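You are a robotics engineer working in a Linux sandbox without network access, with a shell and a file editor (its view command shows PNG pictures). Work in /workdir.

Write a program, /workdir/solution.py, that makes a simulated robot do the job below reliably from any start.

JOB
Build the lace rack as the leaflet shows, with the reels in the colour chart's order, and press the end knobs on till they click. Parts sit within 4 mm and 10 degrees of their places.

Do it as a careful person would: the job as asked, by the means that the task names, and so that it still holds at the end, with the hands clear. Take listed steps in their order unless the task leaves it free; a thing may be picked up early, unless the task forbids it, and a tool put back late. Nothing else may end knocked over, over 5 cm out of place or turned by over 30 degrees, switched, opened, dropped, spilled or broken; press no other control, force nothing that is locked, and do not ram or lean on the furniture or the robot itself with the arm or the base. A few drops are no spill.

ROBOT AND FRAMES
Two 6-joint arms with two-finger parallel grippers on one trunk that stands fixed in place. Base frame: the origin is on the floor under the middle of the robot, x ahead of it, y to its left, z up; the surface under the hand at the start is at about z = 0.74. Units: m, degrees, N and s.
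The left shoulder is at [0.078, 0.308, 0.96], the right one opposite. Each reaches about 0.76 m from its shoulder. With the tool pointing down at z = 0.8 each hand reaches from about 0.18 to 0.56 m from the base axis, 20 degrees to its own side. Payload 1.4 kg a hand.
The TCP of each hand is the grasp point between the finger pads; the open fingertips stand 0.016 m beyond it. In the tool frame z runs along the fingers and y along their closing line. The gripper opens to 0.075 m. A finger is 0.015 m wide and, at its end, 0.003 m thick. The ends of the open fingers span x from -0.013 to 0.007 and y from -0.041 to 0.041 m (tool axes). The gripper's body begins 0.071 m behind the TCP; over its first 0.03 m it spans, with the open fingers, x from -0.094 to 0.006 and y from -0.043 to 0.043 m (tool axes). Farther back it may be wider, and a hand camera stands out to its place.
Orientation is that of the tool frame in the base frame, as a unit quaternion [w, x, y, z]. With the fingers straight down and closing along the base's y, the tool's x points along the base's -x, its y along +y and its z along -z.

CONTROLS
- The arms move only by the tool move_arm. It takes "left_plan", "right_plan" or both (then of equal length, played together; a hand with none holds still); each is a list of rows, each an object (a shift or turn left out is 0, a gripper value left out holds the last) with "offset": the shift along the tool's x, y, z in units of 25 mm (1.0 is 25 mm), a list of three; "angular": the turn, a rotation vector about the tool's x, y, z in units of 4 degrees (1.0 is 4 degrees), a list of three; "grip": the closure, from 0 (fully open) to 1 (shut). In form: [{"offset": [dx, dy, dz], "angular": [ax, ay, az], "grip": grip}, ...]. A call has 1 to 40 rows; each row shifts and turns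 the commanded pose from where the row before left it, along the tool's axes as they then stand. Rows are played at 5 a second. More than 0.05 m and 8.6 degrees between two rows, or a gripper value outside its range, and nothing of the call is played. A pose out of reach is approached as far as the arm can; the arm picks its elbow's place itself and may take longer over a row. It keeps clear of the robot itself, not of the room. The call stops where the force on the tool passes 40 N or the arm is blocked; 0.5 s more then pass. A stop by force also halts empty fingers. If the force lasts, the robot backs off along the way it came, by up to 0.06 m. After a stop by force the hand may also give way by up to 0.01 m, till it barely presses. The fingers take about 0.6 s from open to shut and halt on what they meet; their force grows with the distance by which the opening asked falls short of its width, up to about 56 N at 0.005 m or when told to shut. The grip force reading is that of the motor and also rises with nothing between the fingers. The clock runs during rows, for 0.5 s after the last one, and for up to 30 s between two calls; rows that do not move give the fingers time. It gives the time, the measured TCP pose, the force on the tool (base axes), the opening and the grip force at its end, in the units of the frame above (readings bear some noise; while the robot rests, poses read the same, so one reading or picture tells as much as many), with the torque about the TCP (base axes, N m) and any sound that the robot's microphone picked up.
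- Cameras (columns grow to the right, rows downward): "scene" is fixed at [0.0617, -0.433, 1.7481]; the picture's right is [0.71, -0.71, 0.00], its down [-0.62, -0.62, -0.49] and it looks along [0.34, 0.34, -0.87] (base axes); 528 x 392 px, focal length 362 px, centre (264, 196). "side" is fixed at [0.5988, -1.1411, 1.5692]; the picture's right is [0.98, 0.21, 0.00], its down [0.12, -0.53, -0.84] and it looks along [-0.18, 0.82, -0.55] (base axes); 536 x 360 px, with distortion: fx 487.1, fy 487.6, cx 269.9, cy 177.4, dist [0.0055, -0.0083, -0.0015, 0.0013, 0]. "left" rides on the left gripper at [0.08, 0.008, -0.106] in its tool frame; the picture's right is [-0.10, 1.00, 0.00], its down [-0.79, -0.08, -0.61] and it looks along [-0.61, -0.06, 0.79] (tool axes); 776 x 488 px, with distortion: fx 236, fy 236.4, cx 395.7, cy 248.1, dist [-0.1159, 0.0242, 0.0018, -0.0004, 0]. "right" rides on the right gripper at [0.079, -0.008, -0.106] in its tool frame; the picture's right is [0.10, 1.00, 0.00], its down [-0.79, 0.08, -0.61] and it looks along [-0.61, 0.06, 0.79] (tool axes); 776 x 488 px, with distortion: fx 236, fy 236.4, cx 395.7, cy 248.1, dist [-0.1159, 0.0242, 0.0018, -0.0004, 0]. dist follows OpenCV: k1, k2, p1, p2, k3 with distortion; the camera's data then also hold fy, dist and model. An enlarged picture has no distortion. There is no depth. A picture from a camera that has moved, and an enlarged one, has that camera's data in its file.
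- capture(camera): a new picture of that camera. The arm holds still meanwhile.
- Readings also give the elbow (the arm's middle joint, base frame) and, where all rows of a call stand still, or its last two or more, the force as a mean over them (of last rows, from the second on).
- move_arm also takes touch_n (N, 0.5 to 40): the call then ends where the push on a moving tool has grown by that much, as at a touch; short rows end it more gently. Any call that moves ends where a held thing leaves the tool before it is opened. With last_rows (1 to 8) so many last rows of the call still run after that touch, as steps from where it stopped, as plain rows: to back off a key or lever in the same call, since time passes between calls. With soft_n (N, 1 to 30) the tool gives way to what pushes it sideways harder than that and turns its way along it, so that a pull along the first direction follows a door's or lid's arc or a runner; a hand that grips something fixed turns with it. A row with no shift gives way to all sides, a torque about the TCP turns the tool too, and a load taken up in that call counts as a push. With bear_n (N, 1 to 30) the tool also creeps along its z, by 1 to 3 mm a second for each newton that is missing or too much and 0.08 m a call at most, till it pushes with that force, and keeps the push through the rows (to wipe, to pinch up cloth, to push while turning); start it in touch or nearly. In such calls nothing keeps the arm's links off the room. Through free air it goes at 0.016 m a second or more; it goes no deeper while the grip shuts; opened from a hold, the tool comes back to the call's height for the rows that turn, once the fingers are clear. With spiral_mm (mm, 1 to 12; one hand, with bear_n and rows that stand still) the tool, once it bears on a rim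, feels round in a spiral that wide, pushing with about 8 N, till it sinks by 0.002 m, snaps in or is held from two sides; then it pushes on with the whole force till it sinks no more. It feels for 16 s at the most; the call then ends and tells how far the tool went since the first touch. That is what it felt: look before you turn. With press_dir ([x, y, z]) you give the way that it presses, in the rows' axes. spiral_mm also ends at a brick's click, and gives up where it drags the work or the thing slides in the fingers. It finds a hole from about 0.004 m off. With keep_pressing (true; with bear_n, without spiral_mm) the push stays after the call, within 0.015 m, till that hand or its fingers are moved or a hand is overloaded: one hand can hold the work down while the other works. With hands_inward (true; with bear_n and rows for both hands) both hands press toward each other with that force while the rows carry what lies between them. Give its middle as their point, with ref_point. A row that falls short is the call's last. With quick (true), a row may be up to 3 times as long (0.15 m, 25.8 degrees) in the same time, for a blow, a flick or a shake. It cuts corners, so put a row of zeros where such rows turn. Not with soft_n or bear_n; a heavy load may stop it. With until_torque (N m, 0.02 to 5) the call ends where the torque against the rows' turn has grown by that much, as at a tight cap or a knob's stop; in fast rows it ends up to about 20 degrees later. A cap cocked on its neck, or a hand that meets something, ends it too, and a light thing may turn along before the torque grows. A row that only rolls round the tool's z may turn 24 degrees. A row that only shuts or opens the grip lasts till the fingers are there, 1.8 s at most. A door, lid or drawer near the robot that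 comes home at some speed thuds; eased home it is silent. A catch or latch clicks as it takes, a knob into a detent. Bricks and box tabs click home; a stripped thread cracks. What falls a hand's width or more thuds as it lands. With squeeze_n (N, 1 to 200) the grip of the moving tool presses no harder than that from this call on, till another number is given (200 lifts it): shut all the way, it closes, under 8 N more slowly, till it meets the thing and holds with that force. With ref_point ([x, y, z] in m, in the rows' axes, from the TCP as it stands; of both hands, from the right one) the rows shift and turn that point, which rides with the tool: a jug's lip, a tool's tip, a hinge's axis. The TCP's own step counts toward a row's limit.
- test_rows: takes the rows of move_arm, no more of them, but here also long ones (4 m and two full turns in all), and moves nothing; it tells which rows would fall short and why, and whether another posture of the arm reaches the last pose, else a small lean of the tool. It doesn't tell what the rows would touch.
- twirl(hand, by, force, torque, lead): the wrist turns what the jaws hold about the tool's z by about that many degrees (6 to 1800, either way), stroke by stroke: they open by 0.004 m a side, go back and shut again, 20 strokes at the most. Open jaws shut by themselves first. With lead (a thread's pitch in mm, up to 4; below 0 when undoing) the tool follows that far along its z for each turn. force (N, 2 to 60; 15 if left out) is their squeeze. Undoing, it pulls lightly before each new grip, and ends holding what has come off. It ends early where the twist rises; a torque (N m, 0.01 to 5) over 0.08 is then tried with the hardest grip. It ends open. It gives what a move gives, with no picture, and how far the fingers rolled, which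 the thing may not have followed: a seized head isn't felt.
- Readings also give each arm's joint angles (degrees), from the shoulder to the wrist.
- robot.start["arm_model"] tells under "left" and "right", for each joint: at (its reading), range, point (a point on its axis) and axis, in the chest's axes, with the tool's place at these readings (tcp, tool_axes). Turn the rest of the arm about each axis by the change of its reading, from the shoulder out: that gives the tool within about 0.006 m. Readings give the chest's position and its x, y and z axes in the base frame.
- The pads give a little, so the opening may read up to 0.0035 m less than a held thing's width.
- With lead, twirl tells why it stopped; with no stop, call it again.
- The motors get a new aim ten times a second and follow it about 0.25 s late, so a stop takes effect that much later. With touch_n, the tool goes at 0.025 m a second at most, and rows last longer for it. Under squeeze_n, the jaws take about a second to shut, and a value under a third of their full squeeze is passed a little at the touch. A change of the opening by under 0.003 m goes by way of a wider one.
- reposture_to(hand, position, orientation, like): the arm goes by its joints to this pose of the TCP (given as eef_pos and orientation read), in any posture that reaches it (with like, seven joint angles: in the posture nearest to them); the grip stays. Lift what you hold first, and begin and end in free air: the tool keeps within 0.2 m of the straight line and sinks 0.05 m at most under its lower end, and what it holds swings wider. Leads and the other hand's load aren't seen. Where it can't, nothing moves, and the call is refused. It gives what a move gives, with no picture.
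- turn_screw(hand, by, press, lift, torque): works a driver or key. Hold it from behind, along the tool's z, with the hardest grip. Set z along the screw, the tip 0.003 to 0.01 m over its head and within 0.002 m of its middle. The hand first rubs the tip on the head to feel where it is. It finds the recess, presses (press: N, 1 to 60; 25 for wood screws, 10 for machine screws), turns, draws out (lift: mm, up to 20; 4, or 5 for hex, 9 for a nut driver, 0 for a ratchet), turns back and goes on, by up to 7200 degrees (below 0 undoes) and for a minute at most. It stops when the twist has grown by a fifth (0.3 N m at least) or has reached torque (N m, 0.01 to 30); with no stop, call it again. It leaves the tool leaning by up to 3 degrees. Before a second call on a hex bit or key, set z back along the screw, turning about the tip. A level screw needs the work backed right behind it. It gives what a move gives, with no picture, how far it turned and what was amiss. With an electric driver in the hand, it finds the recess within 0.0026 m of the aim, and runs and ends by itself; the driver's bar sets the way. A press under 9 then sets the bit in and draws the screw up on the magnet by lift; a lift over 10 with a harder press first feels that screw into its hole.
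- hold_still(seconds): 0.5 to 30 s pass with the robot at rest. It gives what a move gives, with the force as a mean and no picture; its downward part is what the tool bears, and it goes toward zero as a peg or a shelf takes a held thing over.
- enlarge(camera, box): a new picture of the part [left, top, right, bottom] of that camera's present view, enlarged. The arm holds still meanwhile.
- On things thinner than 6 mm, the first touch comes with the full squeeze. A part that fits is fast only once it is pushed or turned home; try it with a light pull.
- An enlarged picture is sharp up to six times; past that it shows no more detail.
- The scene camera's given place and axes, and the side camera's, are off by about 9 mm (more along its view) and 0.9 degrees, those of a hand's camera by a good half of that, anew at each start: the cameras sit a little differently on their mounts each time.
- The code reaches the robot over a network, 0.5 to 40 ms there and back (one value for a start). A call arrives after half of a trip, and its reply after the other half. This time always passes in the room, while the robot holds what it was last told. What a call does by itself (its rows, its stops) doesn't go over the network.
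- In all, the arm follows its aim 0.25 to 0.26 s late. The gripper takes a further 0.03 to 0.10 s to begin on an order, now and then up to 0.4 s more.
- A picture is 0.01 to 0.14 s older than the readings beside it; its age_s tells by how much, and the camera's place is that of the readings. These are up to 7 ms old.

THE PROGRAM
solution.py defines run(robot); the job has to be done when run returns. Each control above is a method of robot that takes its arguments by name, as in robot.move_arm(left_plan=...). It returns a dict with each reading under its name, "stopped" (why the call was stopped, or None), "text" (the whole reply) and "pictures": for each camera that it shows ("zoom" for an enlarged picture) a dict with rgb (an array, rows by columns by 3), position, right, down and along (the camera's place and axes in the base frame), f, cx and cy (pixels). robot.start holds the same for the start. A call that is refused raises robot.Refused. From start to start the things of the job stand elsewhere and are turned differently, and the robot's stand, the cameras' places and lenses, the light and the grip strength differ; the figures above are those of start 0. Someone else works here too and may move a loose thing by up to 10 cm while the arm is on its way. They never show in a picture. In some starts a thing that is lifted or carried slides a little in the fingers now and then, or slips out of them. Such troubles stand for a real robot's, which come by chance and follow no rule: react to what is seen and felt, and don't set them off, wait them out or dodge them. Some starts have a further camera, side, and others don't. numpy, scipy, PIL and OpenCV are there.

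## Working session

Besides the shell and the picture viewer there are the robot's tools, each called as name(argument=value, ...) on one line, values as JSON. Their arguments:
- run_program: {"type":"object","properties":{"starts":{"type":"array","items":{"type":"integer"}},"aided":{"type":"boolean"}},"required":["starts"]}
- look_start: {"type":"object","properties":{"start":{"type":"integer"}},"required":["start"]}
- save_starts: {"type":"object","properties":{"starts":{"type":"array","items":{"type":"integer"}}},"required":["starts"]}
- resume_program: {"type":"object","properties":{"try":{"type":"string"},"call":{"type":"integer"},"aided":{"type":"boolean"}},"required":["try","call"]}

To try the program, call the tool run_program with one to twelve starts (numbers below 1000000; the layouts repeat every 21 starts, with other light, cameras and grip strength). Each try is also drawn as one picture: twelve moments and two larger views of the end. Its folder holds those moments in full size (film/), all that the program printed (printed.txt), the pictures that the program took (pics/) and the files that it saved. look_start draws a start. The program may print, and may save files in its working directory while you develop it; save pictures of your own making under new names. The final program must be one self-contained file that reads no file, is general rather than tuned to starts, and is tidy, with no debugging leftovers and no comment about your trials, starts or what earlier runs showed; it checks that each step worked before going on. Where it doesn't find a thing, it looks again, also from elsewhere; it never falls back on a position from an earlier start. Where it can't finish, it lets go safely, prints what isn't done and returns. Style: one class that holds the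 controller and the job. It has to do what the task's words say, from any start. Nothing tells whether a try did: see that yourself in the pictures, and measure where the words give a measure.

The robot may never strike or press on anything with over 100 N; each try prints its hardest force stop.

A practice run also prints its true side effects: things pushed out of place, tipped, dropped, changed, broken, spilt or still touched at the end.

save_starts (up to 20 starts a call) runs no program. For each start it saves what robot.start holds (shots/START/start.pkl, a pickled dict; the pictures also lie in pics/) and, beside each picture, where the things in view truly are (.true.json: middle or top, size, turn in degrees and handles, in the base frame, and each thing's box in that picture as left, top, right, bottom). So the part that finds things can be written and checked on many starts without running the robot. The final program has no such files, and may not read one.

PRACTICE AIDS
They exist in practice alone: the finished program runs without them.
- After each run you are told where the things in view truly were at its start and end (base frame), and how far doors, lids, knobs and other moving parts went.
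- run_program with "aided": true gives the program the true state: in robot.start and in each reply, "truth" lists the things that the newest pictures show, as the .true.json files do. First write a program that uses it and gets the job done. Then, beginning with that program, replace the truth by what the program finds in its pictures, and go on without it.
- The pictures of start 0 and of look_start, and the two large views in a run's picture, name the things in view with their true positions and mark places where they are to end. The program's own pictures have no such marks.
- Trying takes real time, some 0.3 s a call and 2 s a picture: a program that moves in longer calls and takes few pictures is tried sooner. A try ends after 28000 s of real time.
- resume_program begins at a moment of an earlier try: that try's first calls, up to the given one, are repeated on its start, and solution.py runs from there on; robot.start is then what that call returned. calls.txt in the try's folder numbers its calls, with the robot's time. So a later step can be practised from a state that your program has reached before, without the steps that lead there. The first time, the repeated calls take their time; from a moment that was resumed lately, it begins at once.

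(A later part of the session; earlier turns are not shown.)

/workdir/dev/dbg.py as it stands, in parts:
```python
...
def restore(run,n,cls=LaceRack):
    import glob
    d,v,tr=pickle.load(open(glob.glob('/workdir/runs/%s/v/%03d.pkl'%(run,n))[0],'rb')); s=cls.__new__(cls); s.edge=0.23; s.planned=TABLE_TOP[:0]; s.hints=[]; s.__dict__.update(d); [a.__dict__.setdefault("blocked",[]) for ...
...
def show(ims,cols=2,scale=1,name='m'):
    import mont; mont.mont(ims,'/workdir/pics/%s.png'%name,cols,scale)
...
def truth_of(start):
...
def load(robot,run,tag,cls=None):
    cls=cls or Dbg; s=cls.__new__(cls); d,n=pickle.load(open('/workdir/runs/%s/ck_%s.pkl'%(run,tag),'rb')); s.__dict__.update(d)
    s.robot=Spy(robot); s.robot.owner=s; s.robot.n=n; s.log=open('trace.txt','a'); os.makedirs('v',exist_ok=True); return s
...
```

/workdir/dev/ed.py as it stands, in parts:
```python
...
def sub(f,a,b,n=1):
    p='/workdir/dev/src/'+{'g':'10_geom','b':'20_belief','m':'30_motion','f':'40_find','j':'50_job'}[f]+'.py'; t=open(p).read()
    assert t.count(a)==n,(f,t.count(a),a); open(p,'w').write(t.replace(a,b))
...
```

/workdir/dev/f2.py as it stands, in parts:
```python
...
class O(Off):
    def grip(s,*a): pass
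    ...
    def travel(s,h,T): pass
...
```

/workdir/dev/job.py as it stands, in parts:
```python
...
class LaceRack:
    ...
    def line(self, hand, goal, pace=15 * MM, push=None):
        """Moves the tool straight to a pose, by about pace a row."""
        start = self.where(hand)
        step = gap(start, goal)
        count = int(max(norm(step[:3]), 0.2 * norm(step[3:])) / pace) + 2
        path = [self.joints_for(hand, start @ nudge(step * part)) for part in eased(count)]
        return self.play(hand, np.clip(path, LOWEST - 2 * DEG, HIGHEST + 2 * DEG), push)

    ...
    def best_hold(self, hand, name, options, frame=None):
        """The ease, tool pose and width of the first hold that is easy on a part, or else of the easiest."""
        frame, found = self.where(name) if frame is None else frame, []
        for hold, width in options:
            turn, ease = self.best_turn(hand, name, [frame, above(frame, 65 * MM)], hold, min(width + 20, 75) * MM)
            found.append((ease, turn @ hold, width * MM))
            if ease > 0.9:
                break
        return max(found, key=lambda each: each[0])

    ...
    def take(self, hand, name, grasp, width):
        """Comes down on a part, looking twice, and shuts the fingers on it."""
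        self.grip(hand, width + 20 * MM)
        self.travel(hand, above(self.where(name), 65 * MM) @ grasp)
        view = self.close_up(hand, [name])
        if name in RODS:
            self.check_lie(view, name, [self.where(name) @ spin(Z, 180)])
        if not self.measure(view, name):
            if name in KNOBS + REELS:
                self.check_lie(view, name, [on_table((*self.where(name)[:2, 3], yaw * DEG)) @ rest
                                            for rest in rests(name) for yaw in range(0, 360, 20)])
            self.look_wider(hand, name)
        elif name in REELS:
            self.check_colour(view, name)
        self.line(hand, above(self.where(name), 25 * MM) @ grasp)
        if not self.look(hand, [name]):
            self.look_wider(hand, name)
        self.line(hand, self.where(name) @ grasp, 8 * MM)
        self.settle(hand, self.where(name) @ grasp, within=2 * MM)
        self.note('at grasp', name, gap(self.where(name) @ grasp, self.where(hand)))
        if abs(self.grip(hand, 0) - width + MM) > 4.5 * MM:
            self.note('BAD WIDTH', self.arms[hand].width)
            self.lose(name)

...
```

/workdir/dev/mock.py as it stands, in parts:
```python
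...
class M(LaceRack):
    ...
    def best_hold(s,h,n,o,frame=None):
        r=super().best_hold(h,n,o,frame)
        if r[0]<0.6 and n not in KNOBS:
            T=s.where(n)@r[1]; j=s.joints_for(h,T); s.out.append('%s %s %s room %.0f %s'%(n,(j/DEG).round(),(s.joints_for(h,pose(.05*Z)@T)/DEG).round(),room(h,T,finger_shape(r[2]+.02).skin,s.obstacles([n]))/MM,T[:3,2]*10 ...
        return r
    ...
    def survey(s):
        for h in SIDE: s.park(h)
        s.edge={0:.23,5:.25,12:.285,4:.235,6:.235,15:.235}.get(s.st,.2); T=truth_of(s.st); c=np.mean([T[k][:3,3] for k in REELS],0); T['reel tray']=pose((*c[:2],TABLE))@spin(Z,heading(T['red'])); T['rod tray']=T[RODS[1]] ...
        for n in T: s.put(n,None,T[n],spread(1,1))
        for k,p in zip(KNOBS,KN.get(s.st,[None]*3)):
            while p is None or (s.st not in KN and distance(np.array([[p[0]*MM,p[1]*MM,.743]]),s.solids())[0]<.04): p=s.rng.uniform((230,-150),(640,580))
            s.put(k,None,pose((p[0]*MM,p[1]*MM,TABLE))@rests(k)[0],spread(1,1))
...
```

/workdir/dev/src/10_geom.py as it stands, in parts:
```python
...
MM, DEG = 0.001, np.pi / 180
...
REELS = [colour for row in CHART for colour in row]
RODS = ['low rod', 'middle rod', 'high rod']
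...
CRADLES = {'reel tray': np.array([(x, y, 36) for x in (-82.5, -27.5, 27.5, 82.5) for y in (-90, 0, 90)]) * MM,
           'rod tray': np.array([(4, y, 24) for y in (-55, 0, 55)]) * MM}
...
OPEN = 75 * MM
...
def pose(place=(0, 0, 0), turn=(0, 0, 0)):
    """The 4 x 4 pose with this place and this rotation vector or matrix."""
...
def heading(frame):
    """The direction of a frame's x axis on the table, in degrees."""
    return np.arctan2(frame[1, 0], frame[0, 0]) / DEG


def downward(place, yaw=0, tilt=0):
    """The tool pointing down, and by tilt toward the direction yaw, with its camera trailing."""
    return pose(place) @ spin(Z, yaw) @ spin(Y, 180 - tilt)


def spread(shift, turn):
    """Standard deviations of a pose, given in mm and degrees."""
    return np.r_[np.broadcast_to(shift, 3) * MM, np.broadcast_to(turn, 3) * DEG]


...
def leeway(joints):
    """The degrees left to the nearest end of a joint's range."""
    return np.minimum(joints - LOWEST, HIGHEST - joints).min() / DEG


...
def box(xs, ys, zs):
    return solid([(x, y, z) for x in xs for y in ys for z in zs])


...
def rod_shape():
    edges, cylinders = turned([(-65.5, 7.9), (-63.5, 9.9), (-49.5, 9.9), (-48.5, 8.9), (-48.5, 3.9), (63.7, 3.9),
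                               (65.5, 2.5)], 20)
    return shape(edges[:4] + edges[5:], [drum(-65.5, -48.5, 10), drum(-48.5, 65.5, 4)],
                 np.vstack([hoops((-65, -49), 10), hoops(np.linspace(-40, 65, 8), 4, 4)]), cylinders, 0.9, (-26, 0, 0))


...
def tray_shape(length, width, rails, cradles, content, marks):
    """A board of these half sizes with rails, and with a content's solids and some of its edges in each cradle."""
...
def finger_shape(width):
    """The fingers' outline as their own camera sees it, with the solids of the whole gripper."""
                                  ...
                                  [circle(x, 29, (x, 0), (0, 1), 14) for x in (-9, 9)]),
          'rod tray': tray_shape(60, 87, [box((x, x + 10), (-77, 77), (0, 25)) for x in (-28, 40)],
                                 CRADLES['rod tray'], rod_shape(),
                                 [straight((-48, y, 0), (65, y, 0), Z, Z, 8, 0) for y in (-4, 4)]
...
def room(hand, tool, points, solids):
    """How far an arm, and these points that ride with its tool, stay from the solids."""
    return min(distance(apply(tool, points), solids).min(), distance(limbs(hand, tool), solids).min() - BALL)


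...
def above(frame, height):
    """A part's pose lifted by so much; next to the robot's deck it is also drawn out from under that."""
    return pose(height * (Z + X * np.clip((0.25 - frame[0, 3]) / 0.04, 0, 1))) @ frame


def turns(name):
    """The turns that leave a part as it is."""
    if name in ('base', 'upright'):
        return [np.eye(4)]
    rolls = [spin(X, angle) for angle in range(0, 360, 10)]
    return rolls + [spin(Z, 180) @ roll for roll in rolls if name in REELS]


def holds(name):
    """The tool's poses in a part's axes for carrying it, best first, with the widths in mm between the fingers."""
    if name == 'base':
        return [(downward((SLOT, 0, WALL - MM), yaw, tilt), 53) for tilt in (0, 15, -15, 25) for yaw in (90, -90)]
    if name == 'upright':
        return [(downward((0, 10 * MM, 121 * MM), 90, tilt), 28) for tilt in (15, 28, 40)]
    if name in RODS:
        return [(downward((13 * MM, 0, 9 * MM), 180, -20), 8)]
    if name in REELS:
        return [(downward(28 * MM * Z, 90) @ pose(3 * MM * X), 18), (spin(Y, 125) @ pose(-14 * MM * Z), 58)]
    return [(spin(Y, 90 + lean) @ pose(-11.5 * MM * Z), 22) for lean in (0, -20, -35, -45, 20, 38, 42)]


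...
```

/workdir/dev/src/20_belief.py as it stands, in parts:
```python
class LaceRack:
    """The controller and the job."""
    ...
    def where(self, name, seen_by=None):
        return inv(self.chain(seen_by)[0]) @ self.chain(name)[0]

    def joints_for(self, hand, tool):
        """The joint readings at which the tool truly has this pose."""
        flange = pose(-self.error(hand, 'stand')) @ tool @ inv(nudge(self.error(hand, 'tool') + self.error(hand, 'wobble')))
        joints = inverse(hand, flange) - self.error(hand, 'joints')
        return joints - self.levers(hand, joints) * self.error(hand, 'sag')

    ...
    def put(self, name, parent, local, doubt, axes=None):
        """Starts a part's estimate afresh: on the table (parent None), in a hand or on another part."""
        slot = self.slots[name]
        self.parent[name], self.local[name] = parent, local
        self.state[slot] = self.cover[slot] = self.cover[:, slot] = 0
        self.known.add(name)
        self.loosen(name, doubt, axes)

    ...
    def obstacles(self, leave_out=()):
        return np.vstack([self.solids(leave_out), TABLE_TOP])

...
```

```bash
cd /workdir/dev; cat dbg.py; cat > /tmp/h.py <<'E'
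from dbg import *
for st in range(20):
    try: T=truth_of(st)
    except Exception as e: print(st,e); continue
    print(st,'rod',(T[RODS[1]][:2,3]/MM).round(),round(heading(T[RODS[1]])),'upr',(T['upright'][:2,3]/MM).round(),round(heading(T['upright'])),'base',(T['base'][:2,3]/MM).round(),round(heading(T['base'])),'reels',(np.mean([T[k][:2,3] for k in REELS],0)/MM).round(),round(heading(T['red'])))
E
PYTHONPATH=. python3 /tmp/h.py
```

```text
"""dev wrapper: logs every picture with the filter's state, prints to trace.txt"""
import pickle, copy, time, os, traceback
from job import *
np.set_printoptions(suppress=True, precision=1, linewidth=170)
def mmdeg(v): return np.r_[v[:3]/MM, v[3:]/DEG]
class Spy:
    def __init__(s, r): s.r=r; s.start=r.start; s.Refused=r.Refused; s.last=r.start; s.truth=r.start.get('truth'); s.t=0; s.n=0
    def __getattr__(s, k):
        f=getattr(s.r,k)
        def g(**a):
            out=f(**a); s.n+=1; s.last=out; s.t=out.get('t',s.t)
            if out.get('truth'): s.truth=out['truth']
            if k not in('capture','enlarge'):
                ex=[l for l in out['text'].split('\n') if not l.startswith(('left_','right_','chest','t:','truth')) and 'joints allow' not in l]
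                if ex: s.owner.say('  >>',ex)
            return out
        return g
class Dbg(LaceRack):
    def __init__(s, robot):
        spy=Spy(robot); spy.owner=s; s.log=open('trace.txt','a'); s.npic=0; os.makedirs('v',exist_ok=True); super().__init__(spy)
    def say(s,*a): print('%5.0f %3d'%(s.robot.t,s.robot.n),*a,file=s.log,flush=True)
    def snap(s): return copy.deepcopy({k:v for k,v in s.__dict__.items() if k not in('robot','log')})
    def picture(s,hand,*a,**k):
        v=super().picture(hand,*a,**k); s.npic+=1; v.n=s.npic; d=s.snap()
        for arm in d['arms'].values(): arm.lens.rgb=np.zeros((488,776,0),np.uint8); arm.lens.blurred={}
        pickle.dump((d,v,s.robot.truth),open('v/%03d.pkl'%s.npic,'wb')); return v
    def match(s,view,name):
        T=s.where(name,(view.hand,'camera')); f=super().match(view,name)
        if f: s.say('   pic',getattr(view,'n',0),view.hand,'z%.1f'%(view.fx/236),name,'n',f.count,'sup %.2f sur %.1f'%(f.support,f.surprise),"fat %.2f"%f.debug[4],mmdeg(gap(T,f.pose)))
        else: s.say('   pic',getattr(view,'n',0),view.hand,name,'not in view')
        return f
    def true(s,name):
        key={'base':'base','upright':'upright'}.get(name,'rod' if name in RODS else 'reel' if name in REELS else 'knob')
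        T=s.where(name); c=apply(T,np.array({'base':[0,0,.017],'upright':[0,0,.084]}.get(name,[0,0,0.])))
        ts=sorted([t for t in s.robot.truth or [] if key in t['name']],key=lambda t:norm(t['centre']-c))
        if ts: s.say('   truth',name,(np.array(ts[0]['centre'])/MM),'yaw',ts[0]['yaw'],'tilt',ts[0].get('tilt'),'| belief-truth',(c-ts[0]['centre'])/MM,'yaw %.1f'%heading(T))
        return ts[0] if ts else None
def restore(run,n,cls=LaceRack):
    import glob
    d,v,tr=pickle.load(open(glob.glob('/workdir/runs/%s/v/%03d.pkl'%(run,n))[0],'rb')); s=cls.__new__(cls); s.edge=0.23; s.planned=TABLE_TOP[:0]; s.hints=[]; s.__dict__.update(d); [a.__dict__.setdefault("blocked",[]) for a in s.arms.values()]; return s,v,tr
def overlay(v,fits):
    im=v.rgb.copy()
    for f in fits:
        if f:
            for p,g in zip(*f.debug[:2]): cv2.circle(im,(int(p[0]*8),int(p[1]*8)),9,(0,255,0) if g>0.3 else (255,0,0),-1,cv2.LINE_AA,3)
    return im
def show(ims,cols=2,scale=1,name='m'):
    import mont; mont.mont(ims,'/workdir/pics/%s.png'%name,cols,scale)
import json, glob
def truth_of(start):
    th={}
    for f in glob.glob(f'/workdir/shots/{start%21}/**/*.true.json',recursive=True):
        d=json.load(open(f)); d=d if isinstance(d,list) else d.get('things',d)
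        for t in d: th[(t['name'],tuple(np.round(t['centre'],2)))]=t
    g=lambda n:[t for (k,_),t in th.items() if n in k]; out={}
    for n in('base','upright'): t=g(n)[0]; out[n]=pose([*t['centre'][:2],TABLE])@spin(Z,t['yaw'])
    for n,t in zip(RODS,sorted(g('rod'),key=lambda t:t['centre'][0])): out[n]=pose(t['centre'])@spin(Z,(t['yaw']+90)%180-180)
    C=np.array([t['centre'] for t in g('reel')]); D=C[:,None]-C; m=(np.abs(norm(D,axis=2)-0.055)<0.004)&(D[...,1]>0); a=unit(D[m].mean(0)); u=np.cross(a,Z)
    A_,U=C@a,C@u; grid=[['black','yellow','teal','green'],['blue','brown','purple','pink'],['grey','red','white','orange']]
    i=np.round((U-U.min())/0.09); j=np.round((A_.max()-A_)/0.055); o=(C-i[:,None]*0.09*u+j[:,None]*0.055*a).mean(0)
    for i in range(3):
        for j in range(4): out[grid[i][j]]=pose(o+i*0.09*u-j*0.055*a)@spin(Z,np.arctan2(a[1],a[0])/DEG)
    return out
class Off(Dbg):
    def say(s,*a):
        if s.verbose: print(*a)
    verbose=True
    def goto(s,run,n):
        d,v,_=restore(run,n)
        for h in SIDE: s.take_joints(h,d.arms[h].joints); s.arms[h].width=d.arms[h].width
        return v
def _note(s,*w): s.say(*[mmdeg(x) if isinstance(x,np.ndarray) and x.shape==(6,) else ('%.4f'%x if isinstance(x,float) else x) for x in w])
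Dbg.note=_note
def _save(s,tag):
    d=s.snap(); pickle.dump((d,s.robot.n),open('ck_%s.pkl'%tag,'wb')); s.say('CHECKPOINT',tag,'call',s.robot.n); print('ck',tag,s.robot.n)
Dbg.save=_save
def load(robot,run,tag,cls=None):
    cls=cls or Dbg; s=cls.__new__(cls); d,n=pickle.load(open('/workdir/runs/%s/ck_%s.pkl'%(run,tag),'rb')); s.__dict__.update(d)
    s.robot=Spy(robot); s.robot.owner=s; s.robot.n=n; s.log=open('trace.txt','a'); os.makedirs('v',exist_ok=True); return s
def cheat_survey(s,start):
    T=truth_of(start)
    for h in SIDE: s.park(h)
    for n in T: s.put(n,None,T[n],spread((1,1,0.3),(0.1,0.1,0.5)) if n in('base','upright') else spread(1,(0.1,0.5,1.5)))
    for h,k in SIDE.items():
        zs=[]; ws=[]
        for p,yaw,t in(([0.30,0.06*k,1.0],-10*k,10),([0.33,0.18*k,1.0],45*k,20),([0.29,0.40*k,1.01],5*k,10)):
            s.travel(h,downward(p,yaw,t)); v=s.picture(h)
            for n in('base','upright'): s.measure(v,n,0.6)
            zs.append(s.picture(h,apply(s.where(h),finger_shape(OPEN).edges[:,:3]),border=25))
        zs[-1].rgb=np.max([z.rgb for z in zs],0); s.measure(zs[-1],h)
        s.park(h)Traceback (most recent call last):
  File "/tmp/h.py", line 1, in <module>
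    from dbg import *
  File "/workdir/dev/dbg.py", line 3, in <module>
    from job import *
  File "/workdir/dev/job.py", line 13, in <module>
    import cv2
ModuleNotFoundError: No module named 'cv2'
```

```bash
cd /workdir/dev; (timeout 570 python3 mock.py '(9,1,4,5,6,7,8)' > /tmp/mockA.txt 2>&1 &) ; timeout 570 python3 mock.py '(10,12,15,16,18,19,3)' > /tmp/mockB.txt 2>&1; sleep 5; cat /tmp/mockA.txt /tmp/mockB.txt
```

```text
The lace rack is built.
9 t 721 cpu 56 ing the parts:park lee -1; k395,135; low rod [   3.   28.  141.   31.   30. -112.] [   3.   17.  140.   44.   30. -112.] room 1 [-2.8 -5.1 -8.1]; low rod:PICK 0.13; middle rod [   5.   27.  136.   29.   25. -110.] [   5.   17.  134.   41.   25. -110.] room 5 [-1.5 -4.5 -8.8]; middle rod:PICK 0.38; k305,-120
The lace rack is built.
10 t 712 cpu 56 k290,-165; upright:take lee -0; upright:withdraw lee -0; upright:watch lee 0; k305,-120
the high rod: the left hand cannot get at the high rod
Traceback (most recent call last):
  File "/workdir/dev/mock.py", line 49, in <module>
    s=M(SimpleNamespace(last={},start=pickle.load(open('/workdir/shots/%d/start.pkl'%st,'rb')))); s.st=st; s.t=0; s.out=[]; s.rng=np.random.default_rng(st); t0=time.time(); s.build()
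                                                                                                                                                                             ~~~~~~~^^
  File "/workdir/dev/job.py", line 1905, in build
    step(*arguments)
    ~~~~^^^^^^^^^^^^
  File "/workdir/dev/job.py", line 1753, in fit_rod
    self.start_rod(level)
    ~~~~~~~~~~~~~~^^^^^^^
  File "/workdir/dev/job.py", line 1700, in start_rod
    self.pick('left', rod)
    ~~~~~~~~~^^^^^^^^^^^^^
  File "/workdir/dev/job.py", line 1373, in pick
    self.search(name)
    ~~~~~~~~~~~^^^^^^
  File "/workdir/dev/job.py", line 1272, in search
    if self.find([name], views, 2):
       ~~~~~~~~~^^^^^^^^^^^^^^^^^^
  File "/workdir/dev/job.py", line 1163, in find
    self.prepare(view, self.known - beneath)
    ~~~~~~~~~~~~^^^^^^^^^^^^^^^^^^^^^^^^^^^^
  File "/workdir/dev/job.py", line 1119, in prepare
    view.camera, view.tints = self.camera_of(view), tints(view.rgb) - self.arms[view.hand].table
                              ~~~~~~~~~~~~~~^^^^^^
  File "/workdir/dev/job.py", line 1101, in camera_of
    return self.tool_at(view.hand, view.joints) @ self.where((view.hand, 'camera'), view.hand)
                        ^^^^^^^^^
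AttributeError: 'NoneType' object has no attribute 'hand'
```

```bash
cd /workdir/dev; echo $PYTHONPATH; PYTHONPATH=.:$PYTHONPATH python3 /tmp/h.py; sleep 200; cat /tmp/mockA.txt
```

```text
0 rod [501. 307.] -83 upr [452. 457.] -93 base [478.  57.] 29 reels [ 482. -297.] 90
1 rod [360. 357.] -62 upr [501. 532.] -99 base [427. 104.] -108 reels [ 455. -206.] 66
2 rod [460. 247.] -89 upr [424. 374.] -91 base [442. -61.] 1 reels [ 341. -340.] 84
3 rod [427. 288.] -104 upr [413. 520.] -96 base [430.  93.] -91 reels [ 419. -212.] 101
4 rod [509. 399.] -98 upr [496. 577.] -71 base [404. 132.] 85 reels [ 442. -201.] 89
5 rod [577. 303.] -88 upr [540. 531.] -91 base [460.  96.] 83 reels [ 515. -257.] 78
6 rod [580. 386.] -95 upr [460. 601.] -110 base [412. 119.] -180 reels [ 477. -184.] 73
7 rod [405. 167.] -93 upr [475. 382.] -84 base [358. -50.] 178 reels [ 398. -361.] 98
8 rod [500. 286.] -83 upr [473. 441.] -105 base [507.  49.] -17 reels [ 392. -300.] 92
9 rod [302. 225.] -65 upr [454. 384.] -91 base [380. -97.] -117 reels [ 394. -395.] 77
10 rod [548. 169.] -99 upr [407. 402.] -53 base [515. -62.] 175 reels [ 422. -333.] 92
11 rod [453. 328.] -90 upr [360. 482.] -123 base [388.  70.] 110 reels [ 354. -274.] 92
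12 rod [639. 371.] -82 upr [488. 554.] -70 base [537.  52.] 5 reels [ 499. -270.] 110
13 rod [405. 336.] -90 upr [445. 477.] -97 base [398.  73.] -50 reels [ 374. -257.] 114
14 rod [476. 385.] -87 upr [412. 536.] -103 base [433. 144.] 175 reels [ 409. -208.] 67
15 rod [486. 263.] -82 upr [537. 444.] -62 base [535.  46.] -103 reels [ 475. -318.] 107
16 rod [565. 386.] -87 upr [498. 547.] -101 base [455.  89.] -151 reels [ 482. -273.] 87
17 rod [464. 253.] -105 upr [402. 480.] -109 base [308.   6.] 174 reels [ 382. -321.] 86
18 rod [519. 245.] -90 upr [514. 370.] -84 base [565. -53.] 4 reels [ 443. -422.] 78
19 rod [514. 200.] -86 upr [385. 319.] -94 base [ 515. -101.] 71 reels [ 424. -385.] 83
The lace rack is built.
9 t 721 cpu 56 ing the parts:park lee -1; k395,135; low rod [   3.   28.  141.   31.   30. -112.] [   3.   17.  140.   44.   30. -112.] room 1 [-2.8 -5.1 -8.1]; low rod:PICK 0.13; middle rod [   5.   27.  136.   29.   25. -110.] [   5.   17.  134.   41.   25. -110.] room 5 [-1.5 -4.5 -8.8]; middle rod:PICK 0.38; k305,-120
The lace rack is built.
1 t 719 cpu 51 k275,-45
The lace rack is built.
4 t 754 cpu 53 k275,-60
The lace rack is built.
5 t 775 cpu 53 upright:withdraw lee -2; upright:watch lee -2; k275,-60
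The lace rack is built.
6 t 728 cpu 50 high rod [ 19.  72.  50.  38.  30. -66.] [ 19.  67.  48.  45.  30. -66.] room 1 [ 4.4 -3.8 -8.1]; high rod:PICK 0.15; k275,-45
```

```bash
cd /workdir; ls runs | grep -E "start(12|117|138|6|132|9|135|156)$"; grep -n "PICK.*rod" -A6 runs/022_start138/trace.txt | cut -c1-170 | head -60
```

```text
008_start12
009_start12
013_start12
014_start12
014_start9
021_start117
022_start132
022_start135
022_start138
023_start156
340:  208 118 PICK low rod left 1.6413
341-  215 121    pic 39 left z2.6 low rod n 60 sup 0.70 sur 0.6 [-1.  -2.7 -1.7 -0.   0.   0.3]
342-  215 121    pic 39 left z2.6 low rod n 76 sup 0.34 sur 0.7 [ 1.5 -4.   0.9 -0.   0.1  1.9]
343-  215 121   ends 0.5760 0.3971
344-  215 121    pic 39 left z2.6 low rod n 60 sup 0.70 sur 1.3 [-1.  -2.7 -1.6 -0.1 -0.   0.3]
345-  217 123    pic 40 left z2.2 low rod n 73 sup 0.65 sur 0.3 [-0.1 -0.2 -0.3  0.   0.   0. ]
346-  221 127 at grasp low rod [ 0.9 -0.3 -0.1 -0.1  0.1  0.2]
--
386:  253 157 PICK middle rod left 0.9997
387-  258 160    pic 51 left z2.6 middle rod n 35 sup 0.72 sur 0.4 [-0.9  0.1 -1.2 -0.   0.  -0.1]
388-  258 160    pic 51 left z2.6 middle rod n 45 sup 0.30 sur 1.5 [ 9.9 -1.3  0.6 -0.  -0.  -3.6]
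389-  258 160   ends 0.5860 0.3747
390-  258 160    pic 51 left z2.6 middle rod n 35 sup 0.72 sur 0.4 [-1.  -0.1 -0.5 -0.   0.1 -0.1]
391-  260 162    pic 52 left z2.2 middle rod n 55 sup 0.73 sur 0.8 [ 0.2  0.4 -0.6 -0.  -0.1  0.3]
392-  264 166 at grasp middle rod [-0.6 -0.4 -0.6  0.1 -0.   0.2]
--
432:  297 198 PICK high rod left 0.1918
433-  302 201    pic 63 left z2.4 high rod n 46 sup 0.67 sur 0.3 [-0.4  0.1 -1.1 -0.   0.   0.1]
434-  302 201    pic 63 left z2.4 high rod n 54 sup 0.35 sur 1.8 [ 9.7 -1.1  4.  -0.1  0.   3.2]
435-  302 201   ends 0.5609 0.4010
436-  302 201    pic 63 left z2.4 high rod n 45 sup 0.68 sur 0.4 [-0.5 -0.2 -0.5 -0.   0.1  0.1]
437-  304 203    pic 64 left z2.1 high rod n 51 sup 0.66 sur 2.5 [ 2.3  0.5 -2.5 -0.1 -0.3  0.1]
438-  308 208 at grasp high rod [ 0.5 -7.5 -1.5  1.2 -0.   0.5]
```

```bash
cd /workdir/dev; sed -n 432,460p ../runs/022_start138/trace.txt | cut -c1-200; cat > /tmp/v.py <<'E'
from dbg import *
ims=[]
for run,n in(('022_start138',39),('022_start138',51),('022_start138',63),('022_start138',64)):
    s,v,_=restore(run,n); ims.append(v.rgb)
show(ims,2,1)
E
PYTHONPATH=.:$PYTHONPATH python3 /tmp/v.py
```

```text
  297 198 PICK high rod left 0.1918
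  302 201    pic 63 left z2.4 high rod n 46 sup 0.67 sur 0.3 [-0.4  0.1 -1.1 -0.   0.   0.1]
  302 201    pic 63 left z2.4 high rod n 54 sup 0.35 sur 1.8 [ 9.7 -1.1  4.  -0.1  0.   3.2]
  302 201   ends 0.5609 0.4010
  302 201    pic 63 left z2.4 high rod n 45 sup 0.68 sur 0.4 [-0.5 -0.2 -0.5 -0.   0.1  0.1]
  304 203    pic 64 left z2.1 high rod n 51 sup 0.66 sur 2.5 [ 2.3  0.5 -2.5 -0.1 -0.3  0.1]
  308 208 at grasp high rod [ 0.5 -7.5 -1.5  1.2 -0.   0.5]
  311 211    pic 65 left z1.8 high rod n 30 sup 0.84 sur 2.1 [ 3.1  0.2 -0.3 -0.  -0.7 -0.6]
  311 211    pic 65 left z1.8 high rod n 30 sup 0.89 sur 0.9 [ 3.6  0.4 -0.5 -0.   1.1  1. ]
  316 214    pic 66 left z1.8 high rod n 30 sup 0.90 sur 0.6 [ 0.2  0.2 -0.2  0.   0.7  0.6]
  316 214    pic 66 left z1.8 high rod n 32 sup 0.71 sur 1.3 [ 4.8  1.5 -1.5  0.2  0.2  0. ]
  316 215    pic 67 left z1.6 upright n 61 sup 0.68 sur 1.9 [ 2.   0.6  0.1  0.2  0.1 -0.3]
  316 215    pic 67 left z1.6 base n 77 sup 0.75 sur 1.8 [ 0.2 -0.6  0.8 -0.2  0.   0.1]
  316 215 tip [-63.3  -3.2  -3.7]
  316 216    pic 68 right z2.0 upright n 119 sup 0.75 sur 1.9 [ 2.   1.4  0.  -0.2  0.2 -0.1]
  316 216    pic 68 right z2.0 base n 70 sup 0.64 sur 1.1 [-0.4  0.1 -0.3 -0.1  0.1 -0.2]
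  316 217    pic 69 right z4.8 high rod n 30 sup 0.62 sur 0.8 [-0.2 -0.6  0.9  0.  -0.2 -0.3]
  316 217    pic 69 right z4.8 high rod n 28 sup 0.65 sur 0.6 [-1.5 -1.1  1.4  0.2  0.9  1.3]
  316 217 tip [-63.6  -3.5  -2.4]
  319 219    pic 70 left z1.5 upright n 120 sup 0.65 sur 0.9 [ 0.7 -0.2  1.  -0.1 -0.   0. ]
  319 219    pic 70 left z1.5 base n 69 sup 0.89 sur 0.9 [-0.4  0.2 -0.1  0.   0.1 -0. ]
  319 220    pic 71 left z1.8 high rod n 30 sup 0.73 sur 0.4 [ 0.1  0.1 -0.1  0.  -0.1 -0.1]
  319 220    pic 71 left z1.8 high rod n 30 sup 0.76 sur 0.3 [ 0.3  0.9 -1.1 -0.  -0.6 -0.5]
  319 220 tip [-11.9  -3.4  -1.7]
  320 221   line up [ 1.1 -1.3  1.3]
  321 222   line up [-2.   0.3 -2.3]
  322 223   line up [ 1.8  0.1 -0.7]
  324 224 by joints [19.8 -0.8  1.1]
  324 225    pic 72 left z1.0 upright n 149 sup 0.85 sur 1.1 [ 0.7 -0.5  1.   0.2 -0.   0.1]
```

View /workdir/pics/m.png

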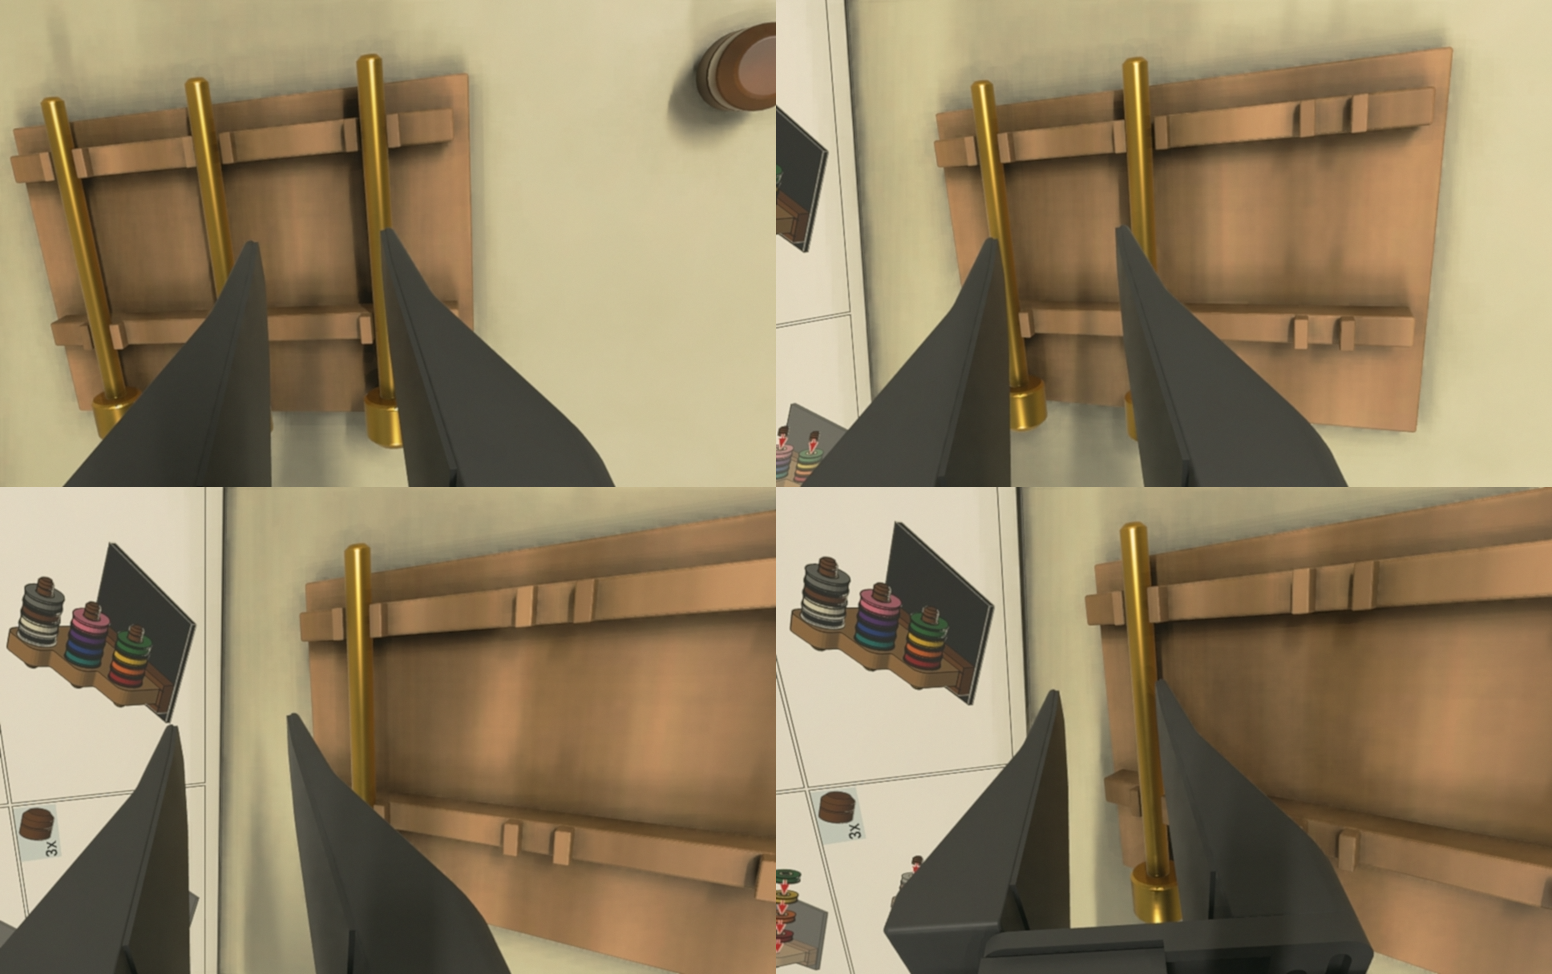

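```bash
cd /workdir/dev; cat ed.py; cat /tmp/mockA.txt | tail -4; cat > /tmp/e.py <<'E'
from ed import *
sub('g',"""tray_shape(60, 87, [box((x, x + 10), (-77, 77), (0, 25)) for x in (-28, 40)],
                                 CRADLES['rod tray'], rod_shape(),""","""tray_shape(60, 87, [box((x, x + 10), (y - half, y + half), (0, top)) for x in (-28, 40)
                                          for y, half, top in ((0, 77, 20), (-55, 9, 25), (0, 9, 25), (55, 9, 25))],
                                 CRADLES['rod tray'], rod_shape(),""")
sub('g','''def turns(name):''','''def approach(frame, grasp, height):
    """The tool's pose so high over a grasp on a part, with the part still midway between the fingers' planes."""
    tool, lift = frame @ grasp, above(frame, height)[:3, 3] - frame[:3, 3]
    return pose(lift - tool[:3, 1] * (lift @ tool[:3, 1])) @ tool


def opening(width):
    """How wide the fingers open to take a thing of this width."""
    return min(width + 20 * MM, 2.8 * width, OPEN)


def turns(name):''')
sub('j',"hold, min(width + 20, 75) * MM)","hold, opening(width * MM))")
sub('j',"""        self.grip(hand, width + 20 * MM)
        self.travel(hand, above(self.where(name), 65 * MM) @ grasp)""","""        self.grip(hand, opening(width))
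        self.travel(hand, approach(self.where(name), grasp, 65 * MM))""")
sub('j',"self.line(hand, above(self.where(name), 25 * MM) @ grasp)","self.line(hand, approach(self.where(name), grasp, 25 * MM))")
E
PYTHONPATH=.:$PYTHONPATH python3 /tmp/e.py; python3 build.py check; cat > /tmp/r.py <<'E'
from dbg import *
for st in (9,1,6,12,16,5,10,17,7):
    s=LaceRack(SimpleNamespace(last={},start=pickle.load(open('/workdir/shots/%d/start.pkl'%st,'rb'))))
    T=truth_of(st); T['rod tray']=T[RODS[1]]@pose((-.004,0,-.024))
    for n in ('rod tray','base',*RODS): s.put(n,None,T[n],spread(1,1))
    for rod in RODS:
        out=[]
        for x,tilt in((13,-20),(16,-10),(13,-8),(10,-30)):
            e,g,w=s.best_hold('left',rod,[(downward((x*MM,0,9*MM),180,tilt),8)]); tool=s.where(rod)@g; j=s.joints_for('left',tool)
            out.append('%5.2f lee %3.0f/%3.0f room %3.0f roll %3.0f'%(e,leeway(j),leeway(s.joints_for('left',approach(s.where(rod),g,.065))),room('left',tool,finger_shape(opening(w)).skin,s.obstacles([rod]))/MM,np.arcsin(tool[2,1])/DEG))
        print(st,rod[:3],' | '.join(out)); s.known.discard(rod)
E
PYTHONPATH=.:$PYTHONPATH python3 /tmp/r.py
```

```text
import sys
def sub(f,a,b,n=1):
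    p='/workdir/dev/src/'+{'g':'10_geom','b':'20_belief','m':'30_motion','f':'40_find','j':'50_job'}[f]+'.py'; t=open(p).read()
    assert t.count(a)==n,(f,t.count(a),a); open(p,'w').write(t.replace(a,b))
def between(f,a,z,b):
    p='/workdir/dev/src/'+{'g':'10_geom','b':'20_belief','m':'30_motion','f':'40_find','j':'50_job'}[f]+'.py'; t=open(p).read()
    assert t.count(a)==1,(f,t.count(a),a); i=t.index(a); k=t.index(z,i+1); open(p,'w').write(t[:i]+b+t[k:])
The lace rack is built.
6 t 728 cpu 50 high rod [ 19.  72.  50.  38.  30. -66.] [ 19.  67.  48.  45.  30. -66.] room 1 [ 4.4 -3.8 -8.1]; high rod:PICK 0.15; k275,-45
The lace rack is built.
7 t 723 cpu 51 ing the parts:park lee 1; k290,-135
9 low  0.17 lee   2/  4 room   4 roll  30 |  0.24 lee   2/  5 room   3 roll  40 |  0.25 lee   2/  5 room   3 roll  40 |  0.28 lee   3/  5 room   3 roll  20
9 mid  0.68 lee   6/  8 room   4 roll  30 |  0.57 lee   6/  8 room   3 roll  40 |  0.59 lee   6/  8 room   3 roll  40 |  0.59 lee   6/  7 room   3 roll  10
9 hig  0.79 lee   9/ 11 room   4 roll  30 |  0.66 lee   6/  8 room   4 roll  30 |  0.65 lee   6/  7 room   4 roll  30 |  0.86 lee   8/  8 room   4 roll   0
1 low  1.73 lee  16/ 20 room   9 roll   0 |  1.75 lee  16/ 16 room  10 roll   0 |  1.75 lee  15/ 15 room  10 roll   0 |  0.90 lee  17/ 20 room   4 roll   0
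1 mid  1.80 lee  23/ 23 room   9 roll   0 |  1.77 lee  17/ 17 room  10 roll   0 |  1.76 lee  17/ 17 room  10 roll   0 |  0.96 lee  29/ 29 room   4 roll   0
1 hig  1.81 lee  23/ 23 room   9 roll   0 |  1.78 lee  18/ 18 room  10 roll   0 |  1.77 lee  18/ 18 room  10 roll   0 |  1.07 lee  28/ 28 room   5 roll -10
6 low  1.69 lee  31/ 24 room   7 roll -10 |  1.85 lee  40/ 31 room   8 roll -10 |  1.88 lee  41/ 32 room   8 roll -10 |  0.90 lee  20/ 13 room   4 roll -10
6 mid  1.28 lee  35/ 34 room   6 roll -20 |  1.74 lee  26/ 20 room   8 roll -10 |  1.76 lee  27/ 21 room   8 roll -10 |  0.58 lee  17/ 22 room   3 roll -20
6 hig  0.87 lee  26/ 39 room   4 roll -30 |  0.95 lee  40/ 45 room   4 roll -30 |  1.00 lee  18/ 27 room   6 roll -20 | -0.48 lee  26/ 39 room  -2 roll -40
12 low  1.69 lee  33/ 27 room   7 roll -10 |  1.85 lee  29/ 29 room   8 roll -10 |  1.85 lee  29/ 29 room   8 roll -10 |  1.02 lee  27/ 23 room   5 roll -10
12 mid  1.23 lee  22/ 32 room   6 roll -20 |  1.35 lee  29/ 29 room   6 roll -20 |  1.38 lee  28/ 29 room   6 roll -20 |  0.27 lee  34/ 36 room   1 roll -30
12 hig  0.47 lee  31/ 31 room   2 roll -40 |  0.89 lee  19/ 28 room   4 roll -30 |  0.93 lee  20/ 28 room   4 roll -30 | -0.64 lee  18/ 34 room  -3 roll -40
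16 low  1.69 lee  41/ 33 room   7 roll -10 |  1.85 lee  40/ 38 room   8 roll -10 |  1.88 lee  40/ 38 room   8 roll -10 |  0.85 lee  34/ 26 room   4 roll -10
16 mid  1.69 lee  30/ 23 room   7 roll -10 |  1.84 lee  36/ 29 room   8 roll -10 |  1.85 lee  37/ 29 room   8 roll -10 |  0.64 lee  21/ 16 room   3 roll -10
16 hig  1.23 lee  22/ 32 room   6 roll -20 |  1.36 lee  33/ 38 room   6 roll -20 |  1.39 lee  34/ 38 room   6 roll -20 |  0.27 lee  29/ 43 room   1 roll -30
5 low  1.78 lee  31/ 21 room   9 roll   0 |  1.85 lee  29/ 30 room   8 roll -10 |  1.87 lee  29/ 29 room   8 roll -10 |  0.96 lee  28/ 18 room   4 roll   0
5 mid  1.69 lee  33/ 30 room   7 roll -10 |  1.84 lee  29/ 29 room   8 roll -10 |  1.87 lee  29/ 29 room   8 roll -10 |  0.68 lee  33/ 27 room   3 roll -10
5 hig  1.28 lee  31/ 32 room   6 roll -20 |  1.35 lee  28/ 29 room   6 roll -20 |  1.37 lee  28/ 28 room   6 roll -20 |  0.57 lee  21/ 33 room   3 roll -20
10 low  1.84 lee  28/ 27 room   9 roll   0 |  1.84 lee  24/ 24 room  10 roll   0 |  1.84 lee  24/ 24 room  10 roll   0 |  1.07 lee  33/ 33 room   5 roll -10
10 mid  1.67 lee  28/ 28 room   7 roll -10 |  1.80 lee  24/ 24 room   8 roll -10 |  1.82 lee  24/ 24 room   8 roll -10 |  0.93 lee  21/ 12 room   4 roll   0
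10 hig  1.27 lee  28/ 28 room   6 roll -20 |  1.50 lee  22/ 23 room   8 roll -10 |  1.50 lee  22/ 23 room   8 roll -10 |  0.54 lee  31/ 32 room   2 roll -20
17 low  1.88 lee  42/ 30 room   9 roll   0 |  1.89 lee  43/ 34 room  10 roll   0 |  1.90 lee  42/ 34 room  10 roll   0 |  0.97 lee  36/ 25 room   4 roll   0
17 mid  1.81 lee  34/ 23 room   9 roll   0 |  1.87 lee  38/ 27 room  10 roll   0 |  1.88 lee  41/ 41 room   8 roll -10 |  0.96 lee  28/ 18 room   4 roll   0
17 hig  1.69 lee  41/ 33 room   7 roll -10 |  1.85 lee  39/ 38 room   8 roll -10 |  1.88 lee  39/ 38 room   8 roll -10 |  1.00 lee  34/ 27 room   4 roll -10
7 low  1.76 lee  18/ 18 room   9 roll   0 |  1.58 lee  14/ 14 room   8 roll  10 |  1.54 lee  13/ 14 room   8 roll  10 |  0.93 lee  23/ 23 room   4 roll   0
7 mid  1.76 lee  19/ 19 room   9 roll   0 |  1.71 lee  15/ 15 room   8 roll  10 |  1.73 lee  15/ 15 room   8 roll  10 |  0.94 lee  23/ 23 room   4 roll   0
7 hig  1.77 lee  20/ 20 room   9 roll   0 |  1.75 lee  16/ 16 room  10 roll   0 |  1.75 lee  15/ 15 room  10 roll   0 |  0.94 lee  24/ 24 room   4 roll   0
```

```bash
cd /workdir/dev; cat > /tmp/e.py <<'E'
from ed import *
sub('g',"return [(downward((13 * MM, 0, 9 * MM), 180, -20), 8)]","return [(downward((13 * MM, 0, 9 * MM), 180, tilt), 8) for tilt in (-20, -10)]")
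E
PYTHONPATH=.:$PYTHONPATH python3 /tmp/e.py; python3 build.py check; sed -i 's/finger_shape(r\[2\]+.02)/finger_shape(opening(r[2]))/' mock.py; (timeout 400 python3 mock.py '(9,6,15)' > /tmp/mockA.txt 2>&1 &) ; timeout 400 python3 mock.py '(12,16,18)' > /tmp/mockB.txt 2>&1; sleep 15; cat /tmp/mockA.txt /tmp/mockB.txt; cat build.py
```

```text
The lace rack is built.
9 t 721 cpu 57 ing the parts:park lee -1; k395,135; low rod [  -0.   37.  127.   49.   25. -111.] [  -0.   27.  126.   60.   25. -111.] room 3 [-5.  -4.2 -7.5]; low rod:PICK 0.30; middle rod:PICK 0.68; k305,-120
The lace rack is built.
6 t 727 cpu 51 k275,-45
The lace rack is built.
15 t 743 cpu 53 k260,105; k305,-105
The lace rack is built.
12 t 742 cpu 57 k339,180; k309,-90
The lace rack is built.
16 t 729 cpu 50 k275,-60
The lace rack is built.
18 t 747 cpu 53 k395,135; k305,-120
import glob, sys, ast, re
src=''.join(open(f).read() for f in sorted(glob.glob('/workdir/dev/src/*.py')))
open('/workdir/dev/job.py','w').write(src)
mode=sys.argv[1] if len(sys.argv)>1 else ''
def stripped():
    lines=src.split('\n'); drop=set()
    for n in ast.walk(ast.parse(src)):
        if isinstance(n,ast.Expr) and isinstance(n.value,ast.Call) and isinstance(n.value.func,ast.Attribute) and n.value.func.attr in('note','true'):
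            drop|=set(range(n.lineno-1,n.end_lineno))
        if isinstance(n,ast.FunctionDef) and n.name=='note': drop|=set(range(n.lineno-1,n.end_lineno+1))
    t='\n'.join(l for i,l in enumerate(lines) if i not in drop and not l.endswith('# dev'))
    t=re.sub(r',\n +debug=.*\)\n',')\n',t)
    # assignments whose value only a note used
    for f in ast.walk(ast.parse(t)):
        if isinstance(f,ast.FunctionDef):
            used={n.id for n in ast.walk(f) if isinstance(n,ast.Name) and isinstance(n.ctx,ast.Load)}
            for n in ast.walk(f):
                if isinstance(n,ast.Name) and isinstance(n.ctx,ast.Store) and n.id not in used and n.id!='_': print('unused',f.name,n.id)
    return t
if mode=='dev':
    d=open('/workdir/dev/dbg.py').read()
    d=d[d.index('import pickle'):d.index('def restore(')].replace('from job import *\n','')
    body=src[:src.index('def run(robot):')]
    open('/workdir/solution.py','w').write(body+d+'''
def _note(s,*w): s.say(*[mmdeg(x) if isinstance(x,np.ndarray) and x.shape==(6,) else ('%.4f'%x if isinstance(x,float) else x) for x in w])
Dbg.note=_note
def run(robot):
    s=Dbg(robot)
    try: s.build()
    except Exception: s.say('CRASH',traceback.format_exc()); print(traceback.format_exc()[-600:])
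''')
if mode in('final','check'):
    t=stripped(); compile(t,'s','exec'); open('/workdir/solution.py' if mode=='final' else '/workdir/dev/final.py','w').write(t)
```

```bash
cd /workdir/dev; python3 build.py dev; rm -rf src_024; cp -r src src_024; df -h /workdir | tail -1; du -sh /workdir/runs
```

```text
/dev/vda        252G   15G   67G  18% /
13G	/workdir/runs
```

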